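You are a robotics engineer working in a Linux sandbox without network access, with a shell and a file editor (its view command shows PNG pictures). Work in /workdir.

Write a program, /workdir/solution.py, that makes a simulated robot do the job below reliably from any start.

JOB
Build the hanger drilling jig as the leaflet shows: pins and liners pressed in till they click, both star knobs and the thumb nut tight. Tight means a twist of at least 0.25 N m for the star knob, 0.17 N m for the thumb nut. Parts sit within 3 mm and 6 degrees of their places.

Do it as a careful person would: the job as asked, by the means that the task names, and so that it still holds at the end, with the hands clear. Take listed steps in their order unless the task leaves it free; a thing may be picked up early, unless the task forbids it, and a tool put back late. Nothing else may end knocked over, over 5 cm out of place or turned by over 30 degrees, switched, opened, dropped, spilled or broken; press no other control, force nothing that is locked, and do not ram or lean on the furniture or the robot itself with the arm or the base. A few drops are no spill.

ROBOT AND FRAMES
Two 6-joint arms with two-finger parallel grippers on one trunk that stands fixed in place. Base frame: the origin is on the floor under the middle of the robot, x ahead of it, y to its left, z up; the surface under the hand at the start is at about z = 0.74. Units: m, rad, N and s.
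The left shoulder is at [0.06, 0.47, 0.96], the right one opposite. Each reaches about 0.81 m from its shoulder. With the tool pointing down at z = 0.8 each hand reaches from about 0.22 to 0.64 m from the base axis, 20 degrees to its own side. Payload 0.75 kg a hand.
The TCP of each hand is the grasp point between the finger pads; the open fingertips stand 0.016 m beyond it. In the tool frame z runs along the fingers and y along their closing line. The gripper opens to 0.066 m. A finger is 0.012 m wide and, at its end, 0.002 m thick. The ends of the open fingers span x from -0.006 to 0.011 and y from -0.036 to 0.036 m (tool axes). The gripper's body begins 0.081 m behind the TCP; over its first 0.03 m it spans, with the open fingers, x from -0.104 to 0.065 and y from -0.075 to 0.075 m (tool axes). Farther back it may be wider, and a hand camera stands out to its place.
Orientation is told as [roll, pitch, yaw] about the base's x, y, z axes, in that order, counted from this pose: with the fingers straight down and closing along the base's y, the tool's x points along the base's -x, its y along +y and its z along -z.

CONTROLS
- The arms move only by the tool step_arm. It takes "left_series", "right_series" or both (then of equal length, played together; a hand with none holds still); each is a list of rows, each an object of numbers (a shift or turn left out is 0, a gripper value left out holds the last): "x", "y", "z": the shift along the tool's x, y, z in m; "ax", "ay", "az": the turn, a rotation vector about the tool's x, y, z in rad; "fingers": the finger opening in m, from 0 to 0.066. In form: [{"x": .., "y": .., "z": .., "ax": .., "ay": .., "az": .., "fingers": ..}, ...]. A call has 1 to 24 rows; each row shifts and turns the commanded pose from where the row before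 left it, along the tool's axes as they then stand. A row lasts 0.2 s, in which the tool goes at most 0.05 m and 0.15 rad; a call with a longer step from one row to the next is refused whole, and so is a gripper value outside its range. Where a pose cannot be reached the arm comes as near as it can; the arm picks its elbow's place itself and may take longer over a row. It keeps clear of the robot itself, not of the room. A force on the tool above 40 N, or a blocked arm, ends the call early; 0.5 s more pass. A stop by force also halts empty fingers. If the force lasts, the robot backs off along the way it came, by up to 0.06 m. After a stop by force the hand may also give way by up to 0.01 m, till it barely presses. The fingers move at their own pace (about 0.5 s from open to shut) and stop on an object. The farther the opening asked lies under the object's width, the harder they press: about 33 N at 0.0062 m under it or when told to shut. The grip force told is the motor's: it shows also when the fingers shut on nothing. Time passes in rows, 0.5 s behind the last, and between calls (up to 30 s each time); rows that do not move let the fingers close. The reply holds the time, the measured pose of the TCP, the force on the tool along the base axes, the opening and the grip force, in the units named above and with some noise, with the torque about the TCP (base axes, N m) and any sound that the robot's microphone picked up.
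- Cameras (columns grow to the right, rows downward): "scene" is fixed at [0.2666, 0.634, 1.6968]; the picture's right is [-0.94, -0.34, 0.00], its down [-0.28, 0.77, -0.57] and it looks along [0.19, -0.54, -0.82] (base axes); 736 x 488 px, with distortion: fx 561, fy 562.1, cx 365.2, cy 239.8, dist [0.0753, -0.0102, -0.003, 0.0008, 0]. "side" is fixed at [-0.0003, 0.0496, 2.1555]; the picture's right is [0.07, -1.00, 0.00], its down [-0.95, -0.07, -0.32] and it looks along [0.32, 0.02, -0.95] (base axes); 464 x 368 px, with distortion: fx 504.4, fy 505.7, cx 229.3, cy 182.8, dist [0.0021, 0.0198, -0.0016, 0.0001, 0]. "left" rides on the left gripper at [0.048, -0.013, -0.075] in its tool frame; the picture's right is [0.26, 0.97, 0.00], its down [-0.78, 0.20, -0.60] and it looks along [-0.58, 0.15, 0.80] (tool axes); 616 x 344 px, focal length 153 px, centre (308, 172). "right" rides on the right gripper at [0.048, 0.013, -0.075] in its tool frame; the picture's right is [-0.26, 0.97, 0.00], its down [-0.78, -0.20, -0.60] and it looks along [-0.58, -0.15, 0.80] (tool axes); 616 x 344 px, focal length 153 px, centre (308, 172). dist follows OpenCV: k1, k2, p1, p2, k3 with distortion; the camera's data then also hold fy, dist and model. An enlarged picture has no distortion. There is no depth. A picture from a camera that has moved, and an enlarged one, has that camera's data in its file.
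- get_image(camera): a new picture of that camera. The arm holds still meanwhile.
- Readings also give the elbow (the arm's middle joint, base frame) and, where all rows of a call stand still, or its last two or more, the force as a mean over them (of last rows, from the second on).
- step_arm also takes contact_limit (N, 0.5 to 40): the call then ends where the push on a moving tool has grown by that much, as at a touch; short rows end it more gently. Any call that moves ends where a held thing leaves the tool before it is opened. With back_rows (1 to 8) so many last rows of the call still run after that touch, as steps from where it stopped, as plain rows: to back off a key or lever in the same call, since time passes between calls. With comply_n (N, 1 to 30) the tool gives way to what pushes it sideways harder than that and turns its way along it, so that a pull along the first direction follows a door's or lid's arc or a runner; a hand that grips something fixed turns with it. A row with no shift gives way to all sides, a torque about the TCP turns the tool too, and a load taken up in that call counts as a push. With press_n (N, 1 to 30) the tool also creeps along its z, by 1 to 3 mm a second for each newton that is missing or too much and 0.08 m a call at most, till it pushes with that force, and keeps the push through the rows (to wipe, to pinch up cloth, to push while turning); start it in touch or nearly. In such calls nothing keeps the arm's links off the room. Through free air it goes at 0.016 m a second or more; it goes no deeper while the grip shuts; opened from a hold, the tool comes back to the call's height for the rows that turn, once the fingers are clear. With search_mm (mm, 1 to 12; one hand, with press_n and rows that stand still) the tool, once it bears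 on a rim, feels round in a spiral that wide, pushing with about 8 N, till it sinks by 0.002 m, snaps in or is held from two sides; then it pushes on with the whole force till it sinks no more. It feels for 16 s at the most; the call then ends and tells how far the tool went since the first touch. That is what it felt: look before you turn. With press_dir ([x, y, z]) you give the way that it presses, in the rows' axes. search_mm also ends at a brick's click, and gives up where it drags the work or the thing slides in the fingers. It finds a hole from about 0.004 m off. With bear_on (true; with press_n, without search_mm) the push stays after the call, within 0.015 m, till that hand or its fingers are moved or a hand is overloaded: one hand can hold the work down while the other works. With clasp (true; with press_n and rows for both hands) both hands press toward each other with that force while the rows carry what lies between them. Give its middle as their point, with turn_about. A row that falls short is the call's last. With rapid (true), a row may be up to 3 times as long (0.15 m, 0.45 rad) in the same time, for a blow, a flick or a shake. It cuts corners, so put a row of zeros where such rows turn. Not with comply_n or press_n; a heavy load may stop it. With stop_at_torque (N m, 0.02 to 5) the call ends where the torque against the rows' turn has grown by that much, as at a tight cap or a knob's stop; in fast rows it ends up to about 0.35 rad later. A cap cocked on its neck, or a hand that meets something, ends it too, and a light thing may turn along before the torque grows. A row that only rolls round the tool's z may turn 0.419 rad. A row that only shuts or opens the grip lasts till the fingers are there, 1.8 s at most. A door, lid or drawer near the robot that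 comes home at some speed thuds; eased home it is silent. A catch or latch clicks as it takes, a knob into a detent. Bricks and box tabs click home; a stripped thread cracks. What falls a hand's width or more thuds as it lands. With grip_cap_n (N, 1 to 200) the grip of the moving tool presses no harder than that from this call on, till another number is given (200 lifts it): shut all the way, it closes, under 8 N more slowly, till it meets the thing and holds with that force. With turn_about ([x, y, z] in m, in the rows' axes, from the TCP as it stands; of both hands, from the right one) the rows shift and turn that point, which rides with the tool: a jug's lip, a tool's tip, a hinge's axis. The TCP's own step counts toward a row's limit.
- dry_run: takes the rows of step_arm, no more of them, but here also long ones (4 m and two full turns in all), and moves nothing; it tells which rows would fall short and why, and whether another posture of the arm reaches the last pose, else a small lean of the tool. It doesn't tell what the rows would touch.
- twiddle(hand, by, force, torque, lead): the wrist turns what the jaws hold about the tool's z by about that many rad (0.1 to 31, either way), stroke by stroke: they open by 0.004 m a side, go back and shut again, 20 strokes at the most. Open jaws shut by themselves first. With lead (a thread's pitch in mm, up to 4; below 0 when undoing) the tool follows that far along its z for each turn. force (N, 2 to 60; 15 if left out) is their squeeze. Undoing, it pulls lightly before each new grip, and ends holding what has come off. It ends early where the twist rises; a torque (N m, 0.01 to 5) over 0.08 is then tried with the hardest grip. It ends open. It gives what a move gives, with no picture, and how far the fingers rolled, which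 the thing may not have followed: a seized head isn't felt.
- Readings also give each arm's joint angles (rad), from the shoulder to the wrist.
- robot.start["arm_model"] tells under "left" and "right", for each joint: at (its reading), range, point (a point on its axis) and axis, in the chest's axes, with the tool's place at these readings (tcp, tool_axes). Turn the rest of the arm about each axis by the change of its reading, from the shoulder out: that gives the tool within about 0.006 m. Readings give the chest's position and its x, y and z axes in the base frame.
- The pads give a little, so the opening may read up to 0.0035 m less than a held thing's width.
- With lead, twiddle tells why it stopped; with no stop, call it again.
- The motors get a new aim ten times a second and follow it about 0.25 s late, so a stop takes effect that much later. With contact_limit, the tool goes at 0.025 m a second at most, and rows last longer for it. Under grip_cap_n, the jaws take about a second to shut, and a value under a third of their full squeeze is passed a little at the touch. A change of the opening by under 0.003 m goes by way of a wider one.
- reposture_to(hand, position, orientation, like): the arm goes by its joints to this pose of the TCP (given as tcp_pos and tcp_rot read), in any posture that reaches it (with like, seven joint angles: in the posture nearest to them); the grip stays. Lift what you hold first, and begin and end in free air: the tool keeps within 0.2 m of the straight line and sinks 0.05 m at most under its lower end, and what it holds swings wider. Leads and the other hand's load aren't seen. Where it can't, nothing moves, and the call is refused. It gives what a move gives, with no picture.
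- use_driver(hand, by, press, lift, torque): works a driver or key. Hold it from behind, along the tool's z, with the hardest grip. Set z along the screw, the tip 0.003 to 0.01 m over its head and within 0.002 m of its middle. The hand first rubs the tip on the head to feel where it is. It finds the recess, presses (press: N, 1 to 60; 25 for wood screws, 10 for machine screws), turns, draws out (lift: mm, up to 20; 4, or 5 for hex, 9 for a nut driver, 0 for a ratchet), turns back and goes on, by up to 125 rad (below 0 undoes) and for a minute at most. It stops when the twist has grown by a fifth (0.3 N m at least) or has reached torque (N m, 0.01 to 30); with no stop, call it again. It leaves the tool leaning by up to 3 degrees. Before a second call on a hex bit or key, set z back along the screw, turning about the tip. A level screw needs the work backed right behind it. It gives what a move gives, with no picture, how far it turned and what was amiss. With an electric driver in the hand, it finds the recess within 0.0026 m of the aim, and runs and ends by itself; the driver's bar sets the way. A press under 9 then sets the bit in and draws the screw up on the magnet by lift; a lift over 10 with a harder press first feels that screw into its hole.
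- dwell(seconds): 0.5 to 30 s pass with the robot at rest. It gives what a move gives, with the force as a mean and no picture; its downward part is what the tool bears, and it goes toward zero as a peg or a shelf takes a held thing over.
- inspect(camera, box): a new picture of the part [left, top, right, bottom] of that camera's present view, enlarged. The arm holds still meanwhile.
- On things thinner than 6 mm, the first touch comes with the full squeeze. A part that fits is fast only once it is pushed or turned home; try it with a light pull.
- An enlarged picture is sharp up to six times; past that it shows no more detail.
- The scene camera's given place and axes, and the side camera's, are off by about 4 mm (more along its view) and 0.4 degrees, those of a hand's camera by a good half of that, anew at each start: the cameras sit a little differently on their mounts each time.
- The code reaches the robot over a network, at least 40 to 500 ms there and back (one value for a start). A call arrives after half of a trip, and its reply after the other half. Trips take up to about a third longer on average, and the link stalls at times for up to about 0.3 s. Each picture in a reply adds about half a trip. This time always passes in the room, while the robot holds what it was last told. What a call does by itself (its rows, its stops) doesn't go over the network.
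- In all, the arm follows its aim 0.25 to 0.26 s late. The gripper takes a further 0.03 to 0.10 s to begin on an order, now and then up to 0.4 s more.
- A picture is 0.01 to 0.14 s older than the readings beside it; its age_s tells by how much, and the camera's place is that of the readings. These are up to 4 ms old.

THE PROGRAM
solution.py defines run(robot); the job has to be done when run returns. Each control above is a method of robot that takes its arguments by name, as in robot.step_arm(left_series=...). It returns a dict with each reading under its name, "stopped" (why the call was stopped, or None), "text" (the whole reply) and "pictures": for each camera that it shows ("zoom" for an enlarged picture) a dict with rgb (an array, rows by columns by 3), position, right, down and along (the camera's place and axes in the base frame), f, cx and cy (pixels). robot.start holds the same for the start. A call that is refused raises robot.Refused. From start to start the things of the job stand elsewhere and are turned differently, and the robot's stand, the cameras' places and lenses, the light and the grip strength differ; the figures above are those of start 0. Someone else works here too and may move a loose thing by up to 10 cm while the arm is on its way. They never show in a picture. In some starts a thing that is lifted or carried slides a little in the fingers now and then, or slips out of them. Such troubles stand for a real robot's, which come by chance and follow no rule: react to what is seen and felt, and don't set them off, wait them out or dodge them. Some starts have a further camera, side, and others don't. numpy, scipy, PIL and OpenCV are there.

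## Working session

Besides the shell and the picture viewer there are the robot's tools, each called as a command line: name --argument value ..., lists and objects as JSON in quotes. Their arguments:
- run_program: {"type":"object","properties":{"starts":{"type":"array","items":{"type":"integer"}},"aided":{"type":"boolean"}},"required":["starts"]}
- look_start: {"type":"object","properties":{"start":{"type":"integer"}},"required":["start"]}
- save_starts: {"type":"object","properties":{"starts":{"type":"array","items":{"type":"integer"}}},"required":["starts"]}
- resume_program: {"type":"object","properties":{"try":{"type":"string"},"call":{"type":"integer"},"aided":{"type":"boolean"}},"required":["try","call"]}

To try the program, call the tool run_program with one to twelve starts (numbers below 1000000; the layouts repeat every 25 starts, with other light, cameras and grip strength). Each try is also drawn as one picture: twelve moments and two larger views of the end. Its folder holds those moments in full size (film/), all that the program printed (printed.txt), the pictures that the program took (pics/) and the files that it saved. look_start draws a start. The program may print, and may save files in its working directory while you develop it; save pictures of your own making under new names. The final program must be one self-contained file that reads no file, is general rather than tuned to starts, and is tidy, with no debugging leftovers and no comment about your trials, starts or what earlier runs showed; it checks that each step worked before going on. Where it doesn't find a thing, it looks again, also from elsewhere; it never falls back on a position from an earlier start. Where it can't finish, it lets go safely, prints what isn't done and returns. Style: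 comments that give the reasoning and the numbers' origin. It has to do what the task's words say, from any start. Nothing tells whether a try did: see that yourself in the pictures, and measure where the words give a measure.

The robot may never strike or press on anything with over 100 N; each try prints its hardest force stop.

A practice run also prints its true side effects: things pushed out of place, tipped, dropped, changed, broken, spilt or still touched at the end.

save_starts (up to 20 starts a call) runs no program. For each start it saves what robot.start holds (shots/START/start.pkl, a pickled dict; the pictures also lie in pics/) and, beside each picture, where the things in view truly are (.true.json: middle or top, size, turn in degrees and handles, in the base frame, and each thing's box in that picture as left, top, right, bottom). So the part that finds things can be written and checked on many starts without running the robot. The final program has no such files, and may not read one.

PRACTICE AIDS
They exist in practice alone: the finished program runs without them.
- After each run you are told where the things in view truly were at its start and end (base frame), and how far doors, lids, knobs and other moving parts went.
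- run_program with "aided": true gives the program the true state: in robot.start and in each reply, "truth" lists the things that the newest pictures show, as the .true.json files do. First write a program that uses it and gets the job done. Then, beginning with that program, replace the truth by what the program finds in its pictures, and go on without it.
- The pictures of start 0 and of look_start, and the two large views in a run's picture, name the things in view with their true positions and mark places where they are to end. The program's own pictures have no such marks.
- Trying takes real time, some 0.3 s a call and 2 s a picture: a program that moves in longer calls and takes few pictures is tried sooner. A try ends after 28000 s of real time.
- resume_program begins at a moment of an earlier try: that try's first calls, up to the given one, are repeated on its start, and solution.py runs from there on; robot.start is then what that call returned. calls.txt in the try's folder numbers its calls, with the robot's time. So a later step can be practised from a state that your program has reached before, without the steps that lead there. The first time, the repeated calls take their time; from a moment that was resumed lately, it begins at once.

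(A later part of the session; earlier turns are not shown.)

View /workdir/pics/held.png

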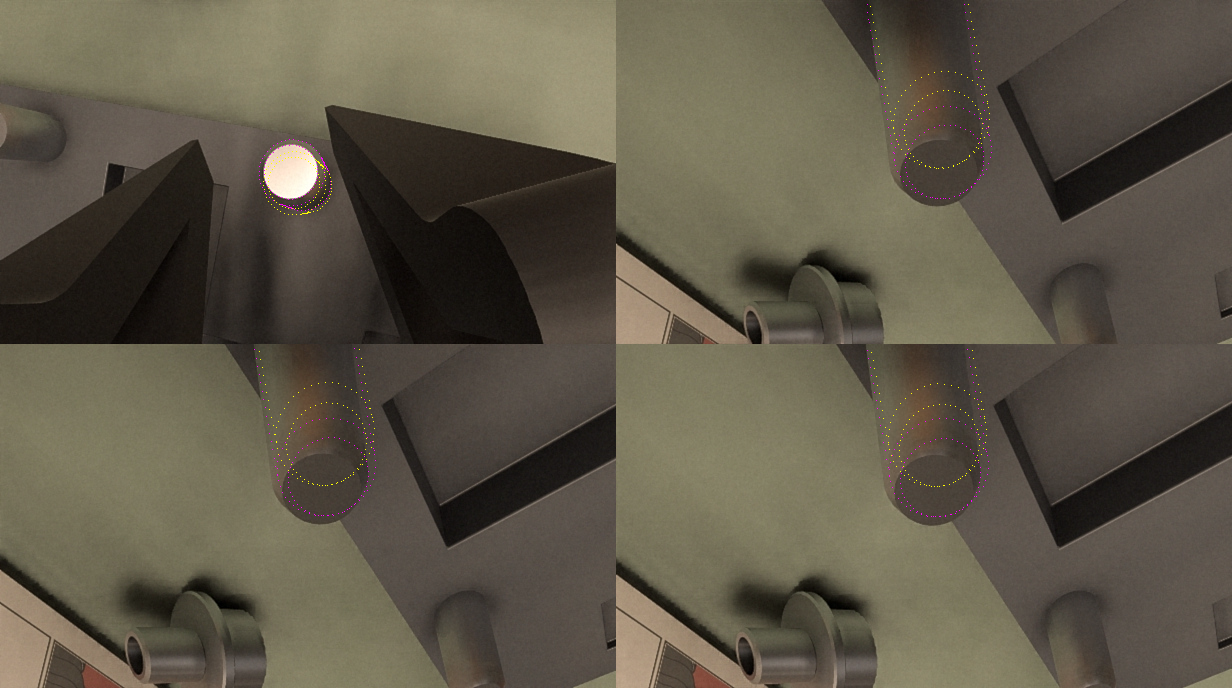

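```bash
cd /workdir && cut -c1-200 runs/041_start353/say.txt | sed -n 100,135p; echo; cut -c1-170 runs/041_start378/say.txt | grep -v "centring\|halved\|displaced" | sed -n 8,80p
```

```text
 663.3   holder [ 0.3 -0.3  0.9 -0.1 -0.  -0. ] 0.76 53
 669.8     peck [0. 0.] from [ 0.9  0.4 15.7] [ 0.9 -0.9  9.2 -0.2 -0.5 -0. ] F [-11.1   6.4   9.6] M [1.  0.7 0. ] w 14.4
 674.6     peck [-0.8  0. ] from [-1.   0.8 10.9] [ 0.8 -2.7 11.8 -0.5 -0.7 -0.4] F [-2.9  1.6  6.8] M [ 0.   0.8 -1.2] w 14.4
 678.9     peck [-0.8 -0.2] from [-0.   0.1 13.9] [ 1.3 -2.4 10.7 -0.4 -0.7  0.2] F [-7.5  5.6  8.3] M [-0.3  0.4 -0.6] w 14.4
 684.3     rubbed [-0.1 -0.6 10.1  0.8 -0.4 -1. ] F [ 6.6 -4.2 -2.8] M [ 0.1 -1.   1.3] w 14.4
 685.5     after [ 0.5 -2.3  9.6 -0.9 -0.4  0.2] F [ 7.  -3.7  1.7] M [-0.5  0.5  0.5] w 14.4
 686.8   place cost 30.6
 690.7   centring [1.8 1.6 1.3]
 690.7   held [-0.7 -0.6  0.   0.2  0.4 -0.7] 0.70 173 or [-0.7 -0.6 -0.1  0.3  0.7 -0.8] 0.72 opening 14.5
 690.7   holder [ 0.3 -0.2  0.8 -0.1 -0.   0. ] 0.77 72
 696.2     peck [-1.5 -0.5] from [-1.3 -1.2 15.7] [ 1.  -1.2  7.7 -0.2 -0.5 -0.1] F [-9.6  6.9  8.9] M [ 0.8 -0.3  0.7] w 14.5
 697.4     down [ 1.5 -1.8  9.1 -0.6 -0.5 -0.1] F [-14.8   8.8  13.1] M [0.3 0.1 0.4] w 14.5
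 698.4   place cost 30.5
 702.2   centring [1.6 1.3 1.1]
 702.2   held [ 0.4  0.1 -0.8  0.   0.7 -0.1] 0.68 175 or [ 0.5 -0.  -1.2  0.1  2.1 -0.3] 0.70 opening 14.5
 702.2   holder [ 0.5 -0.2  1.  -0.1 -0.   0. ] 0.77 73
 708.3     peck [-1.5 -0.5] from [-1.1  0.5 12.6] [ 0.6 -1.1  7.6 -0.3 -0.4  0.2] F [-9.1  5.7 10.4] M [ 0.4 -0.3  0.9] w 14.5
 709.3     down [ 1.2 -1.7  8.6 -0.6 -0.3  0.1] F [-14.8   8.7  12.5] M [0.3 0.7 0. ] w 14.5
 710.4   place cost 30.6
 714.2   centring [1.3 1.1 1.1]
 714.2   held [ 0.2  0.  -0.6 -0.   0.7  0.1] 0.70 162 or [ 0.4  0.  -0.7  0.   1.9 -0. ] 0.70 opening 14.5
 714.2   holder [-0.   0.  -0.2  0.   0.   0. ] 0.77 73
 718.7     peck [-1.5 -0.5] from [-1.8  0.1 13.4] [ 0.5 -0.7  9.  -0.4 -0.4  0. ] F [-7.8  3.9 10.9] M [-0.2 -0.1 -0.1] w 14.5
 724.1     rubbed [ 1.   2.4  5.1  1.  -0.1 -0.6] F [ 8.1 -6.2 -4.7] M [-0.7 -1.3  1.5] w 14.5
 725.3     after [ 0.4  0.8  4.9  0.  -0.3  0. ] F [-3.1  2.3  5.9] M [-0.3  0.3 -0.4] w 14.5
 726.5     down [ 0.9 -0.8  6.5 -0.2 -0.5 -0. ] F [-11.1   9.4  11.4] M [ 1.   1.6 -2.6] w 14.5
 727.5     F9 [-0.3 -1.3  5.3  1.2 -1.8 -1. ] F [-0.8 -1.2  5.2] M [-1.  -0.3  3.1]
 728.5     F13 [-1.2 -1.7  4.6  2.  -2.5 -1.5] F [ 3.2 -3.3  3.9] M [-2.  -0.3  1.5]
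 729.6     F16 [-1.9 -1.5  4.   2.8 -3.  -1.9] F [-1.5 -0.8  7.6] M [-1.  -1.9  2.5]
 733.0   holder [ 0.5 -0.1  0.8 -0.  -0.   0. ] 0.81 79
 733.0   CHECK [-0.8 -0.5  5.1  0.3 -0.  -0. ] 0.31 134
 733.0    truth [0.639, -0.026, 0.771] 22.0 4
 737.4   holder [ 0.  -0.2  0.6 -0.  -0.   0. ] 0.82 62
 737.4   CHECK [-0.1  0.   6.   0.3 -1.1  0. ] 0.24 122
 737.4    truth [0.639, -0.026, 0.771] 22.0 4
 737.4 MISHAP the stop pin is not seen in its place

 239.3 identify ushing [583.  10. 765.] ushing 1.0:0.71 op pin 0.1:0.38
 263.5 identify op pin [438.  71. 772.] op pin 1.0:0.68 op pin -1.0:0.35
 263.5 MOVE bushing left cost 10.1 [377. -72. 740.]
 285.7 pick bushing left lean 40 q [ 0.8  1.   0.9 -0.4  0.7  0.8] seen [-0.  -0.3  0.3 -0.1 -0.1 -0.2] 0.72
 292.5   gripped 22.6 31.8 off [ 0.  -0.3  0.8  0.3 -0.1  0. ]
 293.8   place cost 1.8
 298.2   held [ 0.1 -0.2 -0.   0.3 -0.1 -0.5] 0.77 284 or [ 0.1 -0.2 -0.   0.4 -0.2 -0.5] 0.78 opening 22.6
 300.4     laid [-0.7 -1.2  0.1 -0.3  0.1 -0.2] F [-5.1 10.1  5.1] M [1.  0.9 1.3] w 22.6
 302.9 MOVE stop pin left cost 17.9 
 324.5 pick stop pin left lean -35 q [0.6 0.6 1.7 0.9 0.5 1.8] seen [-0.5  0.3 -0.  -0.   0.  -0.3] 0.74
 328.9   gripped 14.8 32.1 off [ 3.5 -2.8  2.1 -0.3 -0.5 -0. ]
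 330.2   place cost 8.7
 339.6   held [ 1.7 -0.1 -0.1  0.1 -0.4  0. ] 0.73 111 or [ 2.1  0.  -0.4 -0.1 -0.1 -0.1] 0.75 opening 14.8
 339.6   holder [ 0.  -0.1 -0.1  0.  -0.  -0. ] 0.78 122
 346.2     peck [0. 0.] from [ 0.5 -0.3 14.4] [ 2.5 -1.2 11.6 -0.4 -0.9 -0.1] F [-5.4  3.6  9.7] M [ 1.9  1.6 -0.5] w 14.4
 351.2     peck [-0.5  0.2] from [-2.5 -0.3 12. ] [ 0.8 -2.  10.7 -0.2 -0.4  0.1] F [-14.6   9.4   8. ] M [ 2.3  3.4 -0.2] w 14.8
 355.0     peck [-0.2  0.8] from [-0.8  0.2 15.5] [ 0.7 -1.2 10.6 -0.3 -0.3  0.1] F [-1.2  0.6  8.4] M [ 2.1  2.4 -0.3] w 14.4
 360.5     rubbed [-3.6 -0.4  5.4  0.5  1.3 -0. ] F [ 7.6 -6.4  0.4] M [0.7 0.6 0.5] w 14.4
 361.6     after [-2.8 -0.2  5.3 -0.3  0.3  0. ] F [ 14.8 -10.8  -1.8] M [ 1.6  3.3 -0.3] w 14.4
 363.2    >> stopped in row 2 (left hand): the force on the tool changed by as much as was asked; the commanded pose now lies on the row's line, as far along as the tool 
 363.2     down [-1.6 -0.9  5.  -0.3  0.3  0.1] F [11.1 -8.2  1.6] M [ 0.8  1.2 -0.4] w 14.4
 365.1    >> None ['heard: snap']
 365.1     F9 [-1.5 -1.   0.1 -0.1  0.6  0.5] F [-7.9  6.  11.2] M [ 1.1 -0.7 -0.4]
 368.4   holder [ 0.1 -0.4 -0.1 -0.  -0.  -0.1] 0.83 118
 368.4   CHECK [-0.1 -0.   1.2 -0.3  1.3 -0. ] 0.76 152
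 368.4    truth [0.64, 0.065, 0.767] 9.0 1
 368.4 MOVE stop pin right cost 52.9 [440. -93. 740.]
 385.8 pick stop pin right lean 0 q [ 0.6  0.6  1.4 -0.   1.1 -0.4] seen [-0.5 -0.6 -0.2 -0.1  0.   0.3] 0.78
 390.7   gripped 14.4 31.8 off [-1.8  0.1 -1.1 -0.   0.2  0. ]
 392.0   place cost 0.0
 395.4   held [-0.1 -0.2 -0.4 -0.   0.5  0. ] 0.48 108 or [-1.  -1.2  0.6 -0.2 -0.1  0. ] 0.68 opening 14.4
 397.7     laid [ 0.3 -1.7 -0.8 -0.   0.1 -0.3] F [-5.6 -8.4  4.8] M [ 0.7 -0.8  0.2] w 14.4
 400.3 MOVE stop pin left cost 40.9 
 411.1 pick stop pin left lean 55 q [ 1.1  0.9  1.2 -1.3  0.5  1.7] seen [-0.7 -1.1  0.  -0.   0.  -0. ] 0.70
 415.7   gripped 14.4 32.5 off [-0.5 -1.1 -0.5 -0.3  0.5  0.1]
 417.0 MISHAP the stop pin slipped out
 450.7 identify op pin [441. -98. 759.] op pin 1.0:0.77 washer 0.0:0.29
 450.7 MOVE stop pin left cost 42.0 
 471.6 pick stop pin left lean 55 q [ 1.1  0.9  1.2 -1.2  0.5  1.6] seen [ 0.1 -0.7  0.2 -0.1  0.1 -0.4] 0.67
 477.4   gripped 14.4 31.9 off [-0.8  0.2 -1.1 -0.1  0.3  0.1]
 478.9   place cost 13.2
 483.0   held [ 0.9 -0.1 -0.9  0.2 -0.3 -0.4] 0.71 168 or [ 0.8 -0.2 -1.3  0.2 -1.  -0.4] 0.72 opening 14.4
 483.0   place cost inf
 483.0 MISHAP the stop pin sits badly in the fingers
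 527.3 identify op pin [ 348. -109.  759.] op pin 1.0:0.73 op pin -1.0:0.28
 527.3 MOVE stop pin left cost 42.7 
 547.1 pick stop pin left lean 55 q [ 1.3  0.9  1.2 -1.1  0.8  1.8] seen [-1.1 -0.8  0.4 -0.   0.   0.1] 0.64
 553.4   gripped 14.4 31.8 off [ 1.4 -0.2  3.  -0.  -0.3  0.5]
 554.7   place cost 13.3
 560.5   held [-1.7 -0.7 -1.   0.4 -0.4 -1.2] 0.73 169 or [-1.7 -0.8 -1.1  0.5 -0.6 -1.3] 0.75 opening 14.4
 560.5   place cost inf
 560.5 MISHAP the stop pin sits badly in the fingers
 602.9 identify op pin [ 349. -108.  759.] op pin 1.0:0.73 op pin -1.0:0.28
 602.9 MOVE stop pin left cost 46.8 
 630.0 pick stop pin left lean 55 q [ 0.9  0.9  1.2  1.3  0.8 -1.8] seen [-0.4 -0.9  0.  -0.   0.   0. ] 0.68
 634.7   gripped 14.8 31.4 off [ 0.6 -1.2 -0.4 -0.2 -0.5 -0.1]
 636.0   place cost inf
 636.0 MISHAP the stop pin sits badly in the fingers
 677.1 identify op pin [455. -21. 760.] op pin 1.0:0.67 op pin -1.0:0.25
 677.1 MOVE stop pin left cost 41.9 
 693.2 pick stop pin left lean 55 q [ 0.6  0.9  1.2  1.3  0.9 -1.9] seen [-0.   0.4 -0.1 -0.   0.1  0.1] 0.71
 697.9   gripped 14.4 31.8 off [ 1.1 -1.1 -0.2 -0.2 -0.5 -0.1]
 699.2   place cost 13.5
 705.1   held [ 0.2 -1.5 -0.1  0.8 -0.2 -2.3] 0.74 170 or [ 0.3 -1.5 -0.2  1.1 -0.  -2.4] 0.77 opening 14.4
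 705.1   place cost inf
 705.1 MISHAP the stop pin sits badly in the fingers
 744.4 identify op pin [374.  -1. 760.] op pin 1.0:0.70 op pin -1.0:0.23
 744.4 MOVE stop pin left cost 42.5 
 759.6 pick stop pin left lean 55 q [ 1.3  0.9  1.2 -1.   1.2  2. ] seen [-0.5  0.1  0.   0.   0.1  0.1] 0.62
 765.1   gripped 14.4 31.8 off [-0.2 -1.1 -1.5  0.1  0.2 -0.1]
 766.5   place cost 13.3
 772.3   held [ 1.1  0.6 -0.8 -0.2 -0.2  0.6] 0.72 169 or [ 1.1  0.6 -1.  -0.3 -0.2  0.6] 0.72 opening 14.4
 772.3   place cost inf
```

```bash
cd /workdir && cat src/f_room.py src/h_plan.py
```

```text
# ---------------------------------------------------------------- keeping clear of things

def loft(sections, step):
    """Points on a body whose cross sections are the rectangles (x0, x1, y0, y1, z), in mm."""
    points = []
    for a, b in zip(sections, sections[1:]):
        for x0, x1, y0, y1, z in np.linspace(a, b, int(abs(a[4] - b[4]) / step) + 2):
            face = grid(np.linspace(x0, x1, int((x1 - x0) / step) + 2), np.linspace(y0, y1, int((y1 - y0) / step) + 2), [z])
            rim = np.ones(face.shape[:3], bool)
            rim[1:-1, 1:-1] = z == sections[0][4]
            points.append(face[rim])
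    return np.unique(np.vstack(points), axis=0) * MM


# The hand in the tool's frame, from the task's figures and from pictures: one fingertip, the rest
# of that finger, then the rail, the camera, the bracket opposite it and the wrist.
TIP = loft([(0, 10.5, 0, 2, 15.5), (-6, 13, 1.5, 8, 0), (-12, 18, 3, 14, -16)], 6)
FINGER = loft([(-14, 20, 3, 16, -22), (-27, 29, 6, 28, -52), (-27, 29, 6, 28, -70)], 14)
BODY = np.vstack([loft([(-25, 31, -76, 76, -80), (-25, 31, -76, 76, -110)], 17),
                  grid(np.linspace(-25, 31, 8), np.linspace(-76, 76, 20), [-80]).reshape(-1, 3) * MM,  # fine enough for a stud
                  loft([(38, 65, -26, 26, -73), (38, 68, -26, 26, -90), (40, 60, -26, 26, -115)], 17),
                  loft([(-104, -98, -25, 25, -96), (-117, -50, -25, 25, -123)], 19),
                  loft([(-35, 35, -45, 45, -125), (-35, 35, -45, 45, -235)], 40)])
CORNERS = BODY[ConvexHull(BODY).vertices]


def pair(points, opening):
    return np.vstack([(points + [0, opening / 2, 0]) * [1, side, 1] for side in BOTH])


class Relief:
    """How high things stand over the table, in cells of 2 mm."""
    CORNER, CELL, SIZE = np.array([0.1, -0.75]), 2 * MM, (425, 750)

    def __init__(self, heights=None):
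        self.heights = np.full(self.SIZE, TABLE, np.float32) if heights is None else heights.copy()
        self.widened = {}

    @classmethod
    def cells(cls, points):
        index = ((points[..., :2] - cls.CORNER) / cls.CELL).astype(int)
        return index[..., 0].clip(0, cls.SIZE[0] - 1), index[..., 1].clip(0, cls.SIZE[1] - 1)

    def add(self, points):
        np.maximum.at(self.heights, self.cells(points), points[:, 2])
        self.widened = {}

    def headroom(self, points, berth):
        """The least height of the points over anything within berth (mm) of them."""
        if berth not in self.widened:
            self.widened[berth] = cv2.dilate(self.heights, disc(berth))
        return (points[..., 2] - self.widened[berth][self.cells(points)]).min(-1)


def bulk(arm, opening=None):
    """Points on the hand and on what it holds, in the tool's frame."""
    points = [pair(np.vstack([TIP, FINGER]), opening or arm.opening)[::2], BODY]
    if arm.part:
        points.append(apply(arm.held, arm.part.kind.skin[::len(arm.part.kind.skin) // 300 + 1]))
    return np.vstack(points)


def clear_over(T, points, relief, least):
    """T, raised by least or more, till the points are over all things near them."""
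    return shift(z=np.clip(8 * MM - relief.headroom(apply(T, points), 16), least, 95 * MM)) @ T


def travel(arm, q, relief):
    """Goes to q by the joints, with a stop or two at which the shoulder is raised if things are in the way.

    The way is kept low, so that a part that slips out does not fall far.
    """
    start, share = arm.q, np.linspace(0, 1, 41)
    T = arm.hand_at(start + share[:, None] * (q - start))
    room, height = relief.headroom(apply(T, bulk(arm)), 16), T[:, 2, 3]
    wanted = np.minimum(room[0] + 0.2 * share, room[-1] + 0.2 * (1 - share)).clip(None, 25 * MM) - 5 * MM
    # reposture_to takes another way, or none, if the tool would sink 0.05 m under its lower end.
    lift = np.maximum(wanted - room, height[[0, -1]].min() - 0.035 - height).clip(0, 0.15)
    lift = lift / norm(T[:, :2, 3] - shoulder(arm.side)[:2, 3], axis=1)
    stops, raised = (), 0
    if lift.any():
        ways = [(s,) for s in share[4:-1:4]] + [(a, b) for a in (0.02, 0.1, 0.25) for b in (0.75, 0.9, 0.98)]
        needs = [(lift[1:-1] / np.interp(share[1:-1], [0, *w, 1], [0] + [1] * len(w) + [0])).max() for w in ways]
        raised, stops = min(zip(needs, ways), key=lambda way: way[0] + 0.04 * len(way[1]))
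    note('travel', arm=arm.name, start=start, q=q, stops=stops, raised=raised, room=room)  #DBG
    for stop in [start + s * (q - start) - [0, raised, 0, 0, 0, 0] for s in stops] + [q]:
        arm.swing(stop, high=True)


# ---------------------------------------------------------------- choosing grasps

SLACK = 10 * MM  # how much wider than a part the jaws open round it
HOVER = 45 * MM
CARRY = 12  # the cost of one more carry, which takes time and may go wrong
# For the fingertips, the fingers and the body of the hand: the least height over things, and what
# it costs to pass them closer than so many millimetres. The dearest is a last resort: it may graze.
BERTHS = [(TIP, 0.7 * MM, {0: np.inf, 2: 25, 4: 1.5, 6: 1.5, 10: 0.7}),
          (FINGER, 3 * MM, {0: np.inf, 2: 8, 4: 17, 8: 5, 14: 2}),
          (BODY, 4 * MM, {0: np.inf, 2: 15, 4: 15, 6: 10, 12: 5, 20: 2})]
STROKE = 72 * DEG  # a fifth of a turn brings the star knob's next lobe to the pad


@functools.cache
def grasps(kind):
    """The tool's poses in the part's frame, with the width held and what each costs."""
    found = []
    for rank, (height, width, frames) in enumerate(kind.grips):
        hand = np.vstack([pair(np.vstack([TIP, FINGER]), (width + 5) * MM), BODY])
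        for frame in frames:
            G = shift(z=height * MM) @ frame @ turn(Y, np.arange(-180, 180, 5) * DEG) @ DOWN @ shift(*-PAD)
            found += [(T, width * MM, rank) for T in G[kind.shape.depth(apply(G, hand)).max(1) < -0.5 * MM]]
    return tuple(map(np.array, zip(*found)))


def beyond(value, soft, hard):
    """A cost that begins at soft, grows to 4 at hard and is endless past it."""
    share = np.maximum((value - soft) / (hard - soft), 0)
    return np.where(share > 1, np.inf, 4 * share ** 2)


def posture_cost(arm, tools):
    """Keeps off the ends of the reach and of the joints, the robot's own body and the wrist's dead point."""
    q = arm.joints(tools)
    bend = q[..., 2] + min(arm.errors[2], 0) - STRAIGHT
    # Found with dry_run: the robot keeps its hand 0.085 m off a box that ends at x = 0.1 and z = 0.78.
    body = norm((apply(forward(arm.side, q), CORNERS)[..., [X, Z]] - [0.1, 0.78]).clip(0), axis=-1).min(-1)
    return (beyond(-body, -0.11, -0.092) + beyond(bend, 0.65, 0.25) + beyond(q[..., 2], 2.3, 2.62) + beyond(np.abs(q[..., 4]), 0.45, 0.15)
            + beyond(q[..., 4], 0, -0.6) + 2 * (q[..., 4] < 0) + beyond(q[..., 4], 1.8, 2.1) + beyond(q[..., 1], 0.97, 1.22)
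            + 4 * (q[..., 1] > 1.2) + beyond(np.abs(q[..., 3]), 1.3, 2.4) + beyond(np.abs(q[..., 5]), 1.7, 2.85))


def hand_cost(arm, tools, widths, relief, rise, turning=0):
    """What it costs to have the open hand at each pose, to come down by rise and to turn about the part."""
    lean = np.arccos(-tools[:, 2, 2].clip(-1, 1))
    cost = (lean / (30 * DEG)) ** 2 + (tools[:, 2, 1] / 0.12) ** 2
    cost += np.maximum(posture_cost(arm, tools), posture_cost(arm, shift(z=rise) @ tools) - 1)
    for first, angle in itertools.product(range(0, len(cost), 600), (0, turning / 2, turning) if turning else (0,)):
        ok = first + np.flatnonzero(np.isfinite(cost[first:first + 600]))  # in batches, to save memory
        T = tools[ok]
        if angle:
            pads = apply(T, PAD[None])[:, 0]
            T = turn(Z, -angle) @ T
            T[:, :3, 3] += pads - apply(T, PAD[None])[:, 0]
            cost[ok] += posture_cost(arm, T) / 2
        T = T.astype(np.float32)
        sideways = (T[:, None, :3, 1] * (widths[ok, None, None] + SLACK) / 2).astype(np.float32)
        for points, margin, prices in BERTHS:
            if points is BODY:
                at = apply(T, np.float32(points))
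            else:
                at = np.hstack([apply(T, np.float32(points * [1, s, 1])) + s * sideways for s in BOTH])
            for berth, price in prices.items():
                cost[ok[relief.headroom(at, berth) < margin]] += price
    return cost


def grasp_costs(arms, kind, T, relief, rise=HOVER, turning=0, fine=True):
    """For each arm and grasp of a part at T: the least cost, and the tool's pose that has it."""
    G, widths, ranks = grasps(kind)
    costs, tools = np.full((len(arms), len(G)), np.inf), np.zeros((len(arms), len(G), 4, 4))
    ways = T @ (kind.fine_twins if fine else kind.twins)[:, None] @ G
    # The jaws must be roughly level, and the fingers must point down by 15 degrees or more.
    usable = (np.abs(ways[..., 2, 1]) < (0.14 if kind.ways == 0 and not fine else 0.45)) & (ways[..., 2, 2] < -0.25)
    usable &= (ranks < 2) & (widths == widths[0]) | (not turning)  # screwing needs a full grip on the head
    ways, g = ways[usable], np.nonzero(usable)[1]
    for a, arm in enumerate(arms):
        cost = hand_cost(arm, ways, widths[g], relief, rise, turning) + ranks[g] * 0.7
        order = np.argsort(-cost)
        costs[a, g[order]], tools[a, g[order]] = cost[order], ways[order]
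    return costs, tools


def placing_costs(arms, kind, goal, depth, relief):
    """Putting in is the finer work, so its costs count double."""
    return 2 * grasp_costs(arms, kind, shift(z=kind.proud) @ goal, relief, depth + 8 * MM - kind.proud, STROKE * (kind in SCREWED))[0]


def free_poses(kind, rests, relief, spots):
    """Poses in which the part could be laid down at these spots; other than upright, only at the first few."""
    poses = [shift(*spot) @ T for spot in spots for T in postures(kind, rests[:1])]
    poses = np.array(poses + [shift(*spot) @ T for spot in spots[:5] for T in postures(kind, rests[1:])[::2]])
    outline = apply(poses, kind.shape.points[::len(kind.shape.points) // 150 + 1])
    outline[..., 2] = TABLE
    return poses[relief.headroom(outline, 12) > -MM]


class Move:
    """One carry: this arm takes the part at the tool's pose, and brings it to the target."""

    def __init__(self, cost, arm, tool, width, target, last):
        self.cost, self.arm, self.tool, self.width, self.target, self.last = cost, arm, tool, width, target, last


def plan(arms, part, goal, relief, spots, handicap):
    """The first move of the cheapest way to bring the part to the goal (a pose and a depth), or None.

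    If no single grasp serves both ends, the part is laid down on the way, up to three times: to
    hand it to the other arm, to turn it round or to stand it up. With no goal it is just laid aside.
    """
    kind = part.kind
    first, tools = grasp_costs(arms, kind, part.T, relief)
    first, last = first + handicap, placing_costs(arms, kind, *goal, relief) if goal else np.zeros(1)
    total, targets = (first + (last if goal else np.inf))[None], (goal[0] if goal else part.T)[None]
    if total.min() > first.min() + last.min() + CARRY:
        upright = (part.T @ kind.twins)[:, 2, 2].max() > 0.9
        stops = free_poses(kind, kind.rests[:1] if upright else kind.rests + kind.tips, relief, spots)
        stops = stops[norm(stops[:, :2, 3] - part.T[:2, 3], axis=1) > 0.04 * (not goal)]
        between = np.reshape([grasp_costs(arms, kind, T, relief, fine=False)[0] for T in stops], (-1, *first.shape)) + CARRY / 2
        rest = np.full(len(stops), np.inf) if goal else CARRY * (stops[:, 2, 2] < 0.9)
        for _ in range(3 if goal else 0):
            onward = np.minimum(last, (between + rest[:, None, None]).min(0, initial=np.inf))
            rest = (between + onward).min((1, 2), initial=np.inf)
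            rest[kind.topples(stops)] = rest[stops[:, 2, 2] > 0.99].min(initial=np.inf) + CARRY
        total, targets = np.vstack([total, first + between + rest[:, None, None]]), np.vstack([targets, stops])
    k, a, g = np.unravel_index(total.argmin(), total.shape)
    if np.isfinite(total[k, a, g]):
        return Move(total[k, a, g], arms[a], tools[a, g], grasps(kind)[1][g], targets[k], k == 0)
```

```bash
cd /workdir && cut -c1-170 runs/041_start328/say.txt | grep -v "centring\|halved\|displaced\|holder\|truth" | awk '$1>290 && $1<960' | head -90; grep "MOVE\|MISHAP" runs/041_start328/say.txt | awk '$1>=960' | cut -c1-150
```

```text
 312.3 pick bushing left lean 40 q [ 0.8  1.   0.9 -0.4  0.7  0.8] seen [ 0.5  0.3  0.2 -0.1 -0.  -0.3] 0.79
 323.7   gripped 22.8 33.1 off [ 1.2 -2.   2.6 -0.5 -0.2  0.1]
 325.2   place cost 1.8
 330.2   held [ 0.5  0.6 -0.7 -0.8  0.4  1.3] 0.81 304 or [ 0.5  0.6 -0.8 -1.   0.5  1.1] 0.82 opening 22.8
 332.9     laid [-0.7 -1.2 -0.1 -0.3 -0.3 -0.2] F [-1.7  3.1  6.7] M [ 1.5  0.8 -0.1] w 22.8
 335.6 MOVE stop pin left cost 18.4 
 358.1 pick stop pin left lean -35 q [0.6 0.9 1.1 0.7 1.3 1.2] seen [-0.6  0.1  0.3 -0.  -0.  -0. ] 0.83
 364.4   gripped 14.4 33.3 off [-2.7  1.6 -2.6  0.1  0.7 -0.1]
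 365.9   place cost 8.6
 376.5   held [-0.6 -0.2 -0.4  0.  -0.   0. ] 0.80 110 or [-0.6 -0.3 -0.6  0.1 -0.1  0.2] 0.80 opening 14.4
 382.8     peck [0. 0.] from [-1.2  1.2  9.8] [ 2.3 -0.   7.1 -0.1 -0.3  0.1] F [-19.1  14.3   8.7] M [1.4 2.1 0.3] w 14.4
 384.2     down [ 2.5 -0.4  5.1 -0.2 -0.6  0.2] F [-8.   4.3  9. ] M [ 5.  -3.   5.2] w 14.4
 385.4     F9 [ 2.3 -0.3  4.8 -0.5 -0.4  0.3] F [ 2.7 -1.9 13.3] M [ 5.4 -0.5  0.3]
 386.6     F13 [ 1.3  0.4  3.8 -0.3  0.2  0.6] F [-7.8  5.7 15.7] M [ 1.3 -1.  -2.2]
 387.8     F16 [ 0.3  0.9  2.  -0.2  0.7  0.8] F [-4.9  3.5 20. ] M [ 1.9 -1.3 -0.5]
 391.4   CHECK [-0.1  0.   4.2 -0.   1.5 -0. ] 0.81 152
 395.8   CHECK [ 0.1  0.1  5.3  0.1  1.3 -0. ] 0.88 118
 404.5    >> None ['heard: snap']
 404.5     F9 [-2.5 -0.2  0.2 -0.7  1.3  0.9] F [-8.7  6.8 13.7] M [ 0.4 -2.9  0. ]
 408.1   CHECK [0. 0. 0. 0. 0. 0.] 0.00 0
 408.1 MISHAP the stop pin is not seen in its place
 443.8 identify op pin [652.  73. 766.] op pin 1.0:0.66 r knob 0.5:0.31
 461.6   CHECK [ 0.2 -0.2 -0.3  0.7 -1.5  0. ] 0.70 125
 472.7   CHECK [ 0.  -0.  -0.2  0.4 -1.1  0. ] 0.73 154
 472.7 MOVE stop pin right cost 63.4 [365. -96. 740.]
 490.6 pick stop pin right lean 5 q [ 0.6  0.6  1.4 -0.1  1.1  1.6] seen [-0.   0.3 -0.1 -0.   0.   0.5] 0.63
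 496.2   gripped 14.4 33.2 off [-0.4  0.4 -0.5  0.1  0.1 -0. ]
 497.6   place cost 0.0
 501.4   held [ 0.4  0.3  0.7 -0.5 -0.3  0.1] 0.70 122 or [ 0.3  0.3  0.9 -0.6 -0.2  0.1] 0.70 opening 14.4
 503.9     laid [ 0.8  2.9 -0.4  0.3 -0.3  0.1] F [-6.3 -7.4  3.6] M [ 0.  -0.9 -0.4] w 14.4
 506.5 MOVE stop pin left cost 51.2 
 519.0 pick stop pin left lean 60 q [ 1.3  0.9  1.2 -1.3  0.8  1.9] seen [ 0.2 -2.   0.1  0.  -0.   0.1] 0.66
 524.2   gripped 14.4 33.0 off [ 0.4 -1.6 -0.9 -0.6  0.1  0.2]
 525.6   place cost 17.9
 531.7   held [ 0.5  0.2 -0.7 -0.2  0.5  0.7] 0.73 181 or [ 0.4  0.3 -1.5 -0.4 -1.6  1.4] 0.73 opening 14.4
 531.7   place cost inf
 531.7 MISHAP the stop pin sits badly in the fingers
 577.9 identify op pin [467.  -6. 760.] op pin 1.0:0.72 op pin -1.0:0.27
 577.9 MOVE stop pin left cost 48.8 
 595.2 pick stop pin left lean 60 q [ 1.1  0.9  1.2 -1.2  0.9  2. ] seen [-0.2 -0.1  0.1  0.   0.1 -0.3] 0.61
 600.2   gripped 14.4 33.1 off [-0.7 -0.3 -0.1 -0.4  0.1  0. ]
 601.6   place cost 17.5
 607.4   held [ 0.8  1.1 -0.6 -0.6 -0.3  2.1] 0.74 175 or [ 0.8  1.2 -0.9 -0.8 -0.7  2.5] 0.76 opening 14.4
 614.7     peck [0. 0.] from [ 0.4  1.7 11.7] [ 3.1  0.3  9.  -0.4 -0.7  0.2] F [-7.  14.1  9.6] M [2.  1.2 0.6] w 14.4
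 620.7     peck [-0.2 -0.2] from [-0.7  0.2 12.1] [ 1.6 -2.3 11.6 -0.6 -0.3  0.2] F [-6.6 11.1  9.7] M [2.3 1.3 0.7] w 14.4
 626.8     peck [0. 0.] from [ 0.4  1.  15.5] [ 2.5 -2.4 12.6 -0.8 -0.3  0.2] F [-5.8  8.4  7.6] M [1.3 1.4 0.8] w 14.4
 632.5     rubbed [ 1.6  1.2 11.   0.3  0.5  0.4] F [0.5 0.2 3. ] M [-1.2 -0.5 -0.8] w 14.4
 634.1     after [ 3.3 -2.  11.3 -1.  -0.8  0.1] F [ 4.  -6.9  2.2] M [1.7 0.4 0. ] w 14.4
 635.3   place cost 17.8
 639.8   held [ 0.2 -1.1 -1.3  0.3  1.6 -1.2] 0.71 174 or [ 0.4 -1.2 -1.7  0.5  2.5 -1.5] 0.74 opening 14.4
 639.8   place cost inf
 639.8 MISHAP the stop pin sits badly in the fingers
 685.5 identify op pin [467.  -6. 760.] op pin 1.0:0.72 op pin -1.0:0.25
 685.5 MOVE stop pin left cost 54.6 
 701.2 pick stop pin left lean 60 q [ 1.1  0.9  1.3 -1.3  0.8  2. ] seen [-0.3  0.1  0.   0.   0.   0. ] 0.62
 707.4   gripped 14.4 32.7 off [ 1.  -1.2  2.3 -0.4  0.   0.5]
 708.9   place cost 17.5
 714.9   held [-1.2  1.6 -0.7 -0.6  1.6  2.3] 0.71 180 or [-1.5  1.6 -1.6 -1.1 -1.3  3.2] 0.71 opening 14.4
 714.9   place cost 32.2
 719.3   held [-0.1  0.2 -0.2 -0.2 -0.8  0.8] 0.75 177 or [-0.1  0.2 -0.3 -0.3 -1.4  0.9] 0.77 opening 14.4
 719.3   place cost 23.2
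 724.9   held [ 0.3  0.   0.2 -0.   0.9  0. ] 0.74 177 or [ 0.1 -0.1 -0.3 -0.1 -1.2  0.2] 0.74 opening 14.4
 724.9 MISHAP the stop pin sits badly in the fingers
 773.4 identify op pin [366. -98. 759.] op pin 1.0:0.72 op pin -0.0:0.25
 773.4 MOVE stop pin left cost 51.0 
 792.1 pick stop pin left lean 60 q [ 1.3  0.9  1.2 -1.3  0.8  1.9] seen [ 0.3 -1.1  0.4 -0.   0.  -0.2] 0.66
 797.1   gripped 14.4 32.6 off [-0.8 -0.5 -0.4 -0.6  0.4  0.2]
 798.5   place cost 17.6
 804.6   held [ 1.2  0.5 -0.6 -0.3  0.4  1.1] 0.73 177 or [ 1.2  0.5 -1.  -0.5 -0.6  1.4] 0.75 opening 14.4
 812.0     peck [0. 0.] from [-0.4 -0.2 11.8] [ 2.2 -3.7 11.8 -0.8 -0.5 -0.2] F [-6.3 11.2  9.2] M [-0.3  0.   0.1] w 14.4
 817.9     peck [0.5 0.5] from [ 0.6  2.  11.4] [ 2.9 -2.9 11.5 -0.8 -0.6 -0.5] F [-5.5 10.   9.1] M [1.6 1.  0.3] w 14.4
 824.0     peck [-0.2  0.2] from [-0.8 -0.3 13.8] [ 1.  -3.7 11.  -0.8 -0.1 -0.1] F [-8.5 14.6 10.5] M [ 0.  -0.1  0.1] w 14.4
 829.6     rubbed [0.  3.  4.1 0.7 0.6 0.3] F [  9.4 -13.8  -5.4] M [-0.3 -0.2  0.1] w 14.4
 830.8     after [ 1.4  2.1  4.2  0.2 -0.3  0.1] F [ 2.1 -2.5  2.4] M [2.6 0.7 0.8] w 14.4
 832.2     down [ 1.9  1.5  4.3  0.1 -0.3  0.1] F [-8.4 14.8 10.1] M [-0.3 -0.9 -0.6] w 14.4
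 833.4     F9 [ 1.1  1.7  3.4 -0.4  0.5  0.7] F [-1.5  2.   6.6] M [-2.  -2.1 -0.8]
 834.7     F13 [0.2 2.4 2.9 0.2 1.  1.3] F [ 4.  -5.5  3.2] M [-1.3 -2.4 -0.9]
 835.9     F16 [-0.8  2.9  2.4  0.6  1.5  1.7] F [ 3.7 -5.4  5.9] M [-1.8 -2.1 -1.5]
 839.2   CHECK [ 0.2  0.   3.5 -2.5 -1.7 -0. ] 0.73 158
 842.2   CHECK [-0.1 -0.   3.6 -2.6 -2.  -0. ] 0.74 157
 850.1     F9 [-1.3 -0.4  2.2 -0.8  1.1  0.7] F [ 1.7 -3.1  7.3] M [ 0.2 -0.8  0.4]
 851.3     F14 [-1.5  1.9  1.5 -0.8  1.9  1.6] F [ 7.2 -9.2  6.8] M [-1.  -2.1 -0.6]
 852.5     F19 [-2.8  3.8  1.3 -0.5  2.6  2.2] F [ 9.4 -9.4 10.8] M [ 0.1 -1.4 -1.1]
 853.8     F24 [-5.1  6.   0.6 -0.7  4.2  3.1] F [ 5.1 -4.9 13.7] M [-1.1 -2.3 -0.5]
 857.3   CHECK [-0.1  0.   2.9 -2.1 -1.7 -0. ] 0.74 156
 861.0   CHECK [ 0.  -0.4  2.9 -2.1 -1.9 -0. ] 0.75 153
 870.0    >> None ['heard: snap']
 870.0     F9 [-1.7 -0.6 -1.8  0.9 -0.  -1. ] F [ 1.7 -2.1 11.2] M [-0.7 -1.1  0.3]
 873.4   CHECK [-0.   0.1 -0.4 -0.2 -0.3 -0. ] 0.72 155
 873.4 MOVE backing strip left cost 84.6 [422.  72. 740.]
1003.1 MOVE backing strip left cost 74.5 
1066.3 MOVE riser left cost 1.5 
1106.6 MOVE riser left cost 24.7 [398.  27. 740.]
1138.6 MOVE riser right cost 6.5 
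1185.2 MOVE guide plate left cost 5.1 
1224.6 MOVE washer right cost 18.6 [398.  27. 740.]
1258.2 MOVE washer left cost 4.9 
1295.5 MOVE washer right cost 6.3 
1341.1 MOVE star knob left cost 5.8 
1451.6 MISHAP the left arm was stopped (stopped in row 3 (left hand): the held thing left the tool; the commanded pose is now the measured one)
1570.5 MOVE star knob right cost 11.9 
1727.4 MOVE liner left cost 15.0 
1806.5 MOVE liner right cost 8.0 
1841.8 MOVE bushing left cost 7.8 
1875.7 MOVE bushing right cost 5.9 
```

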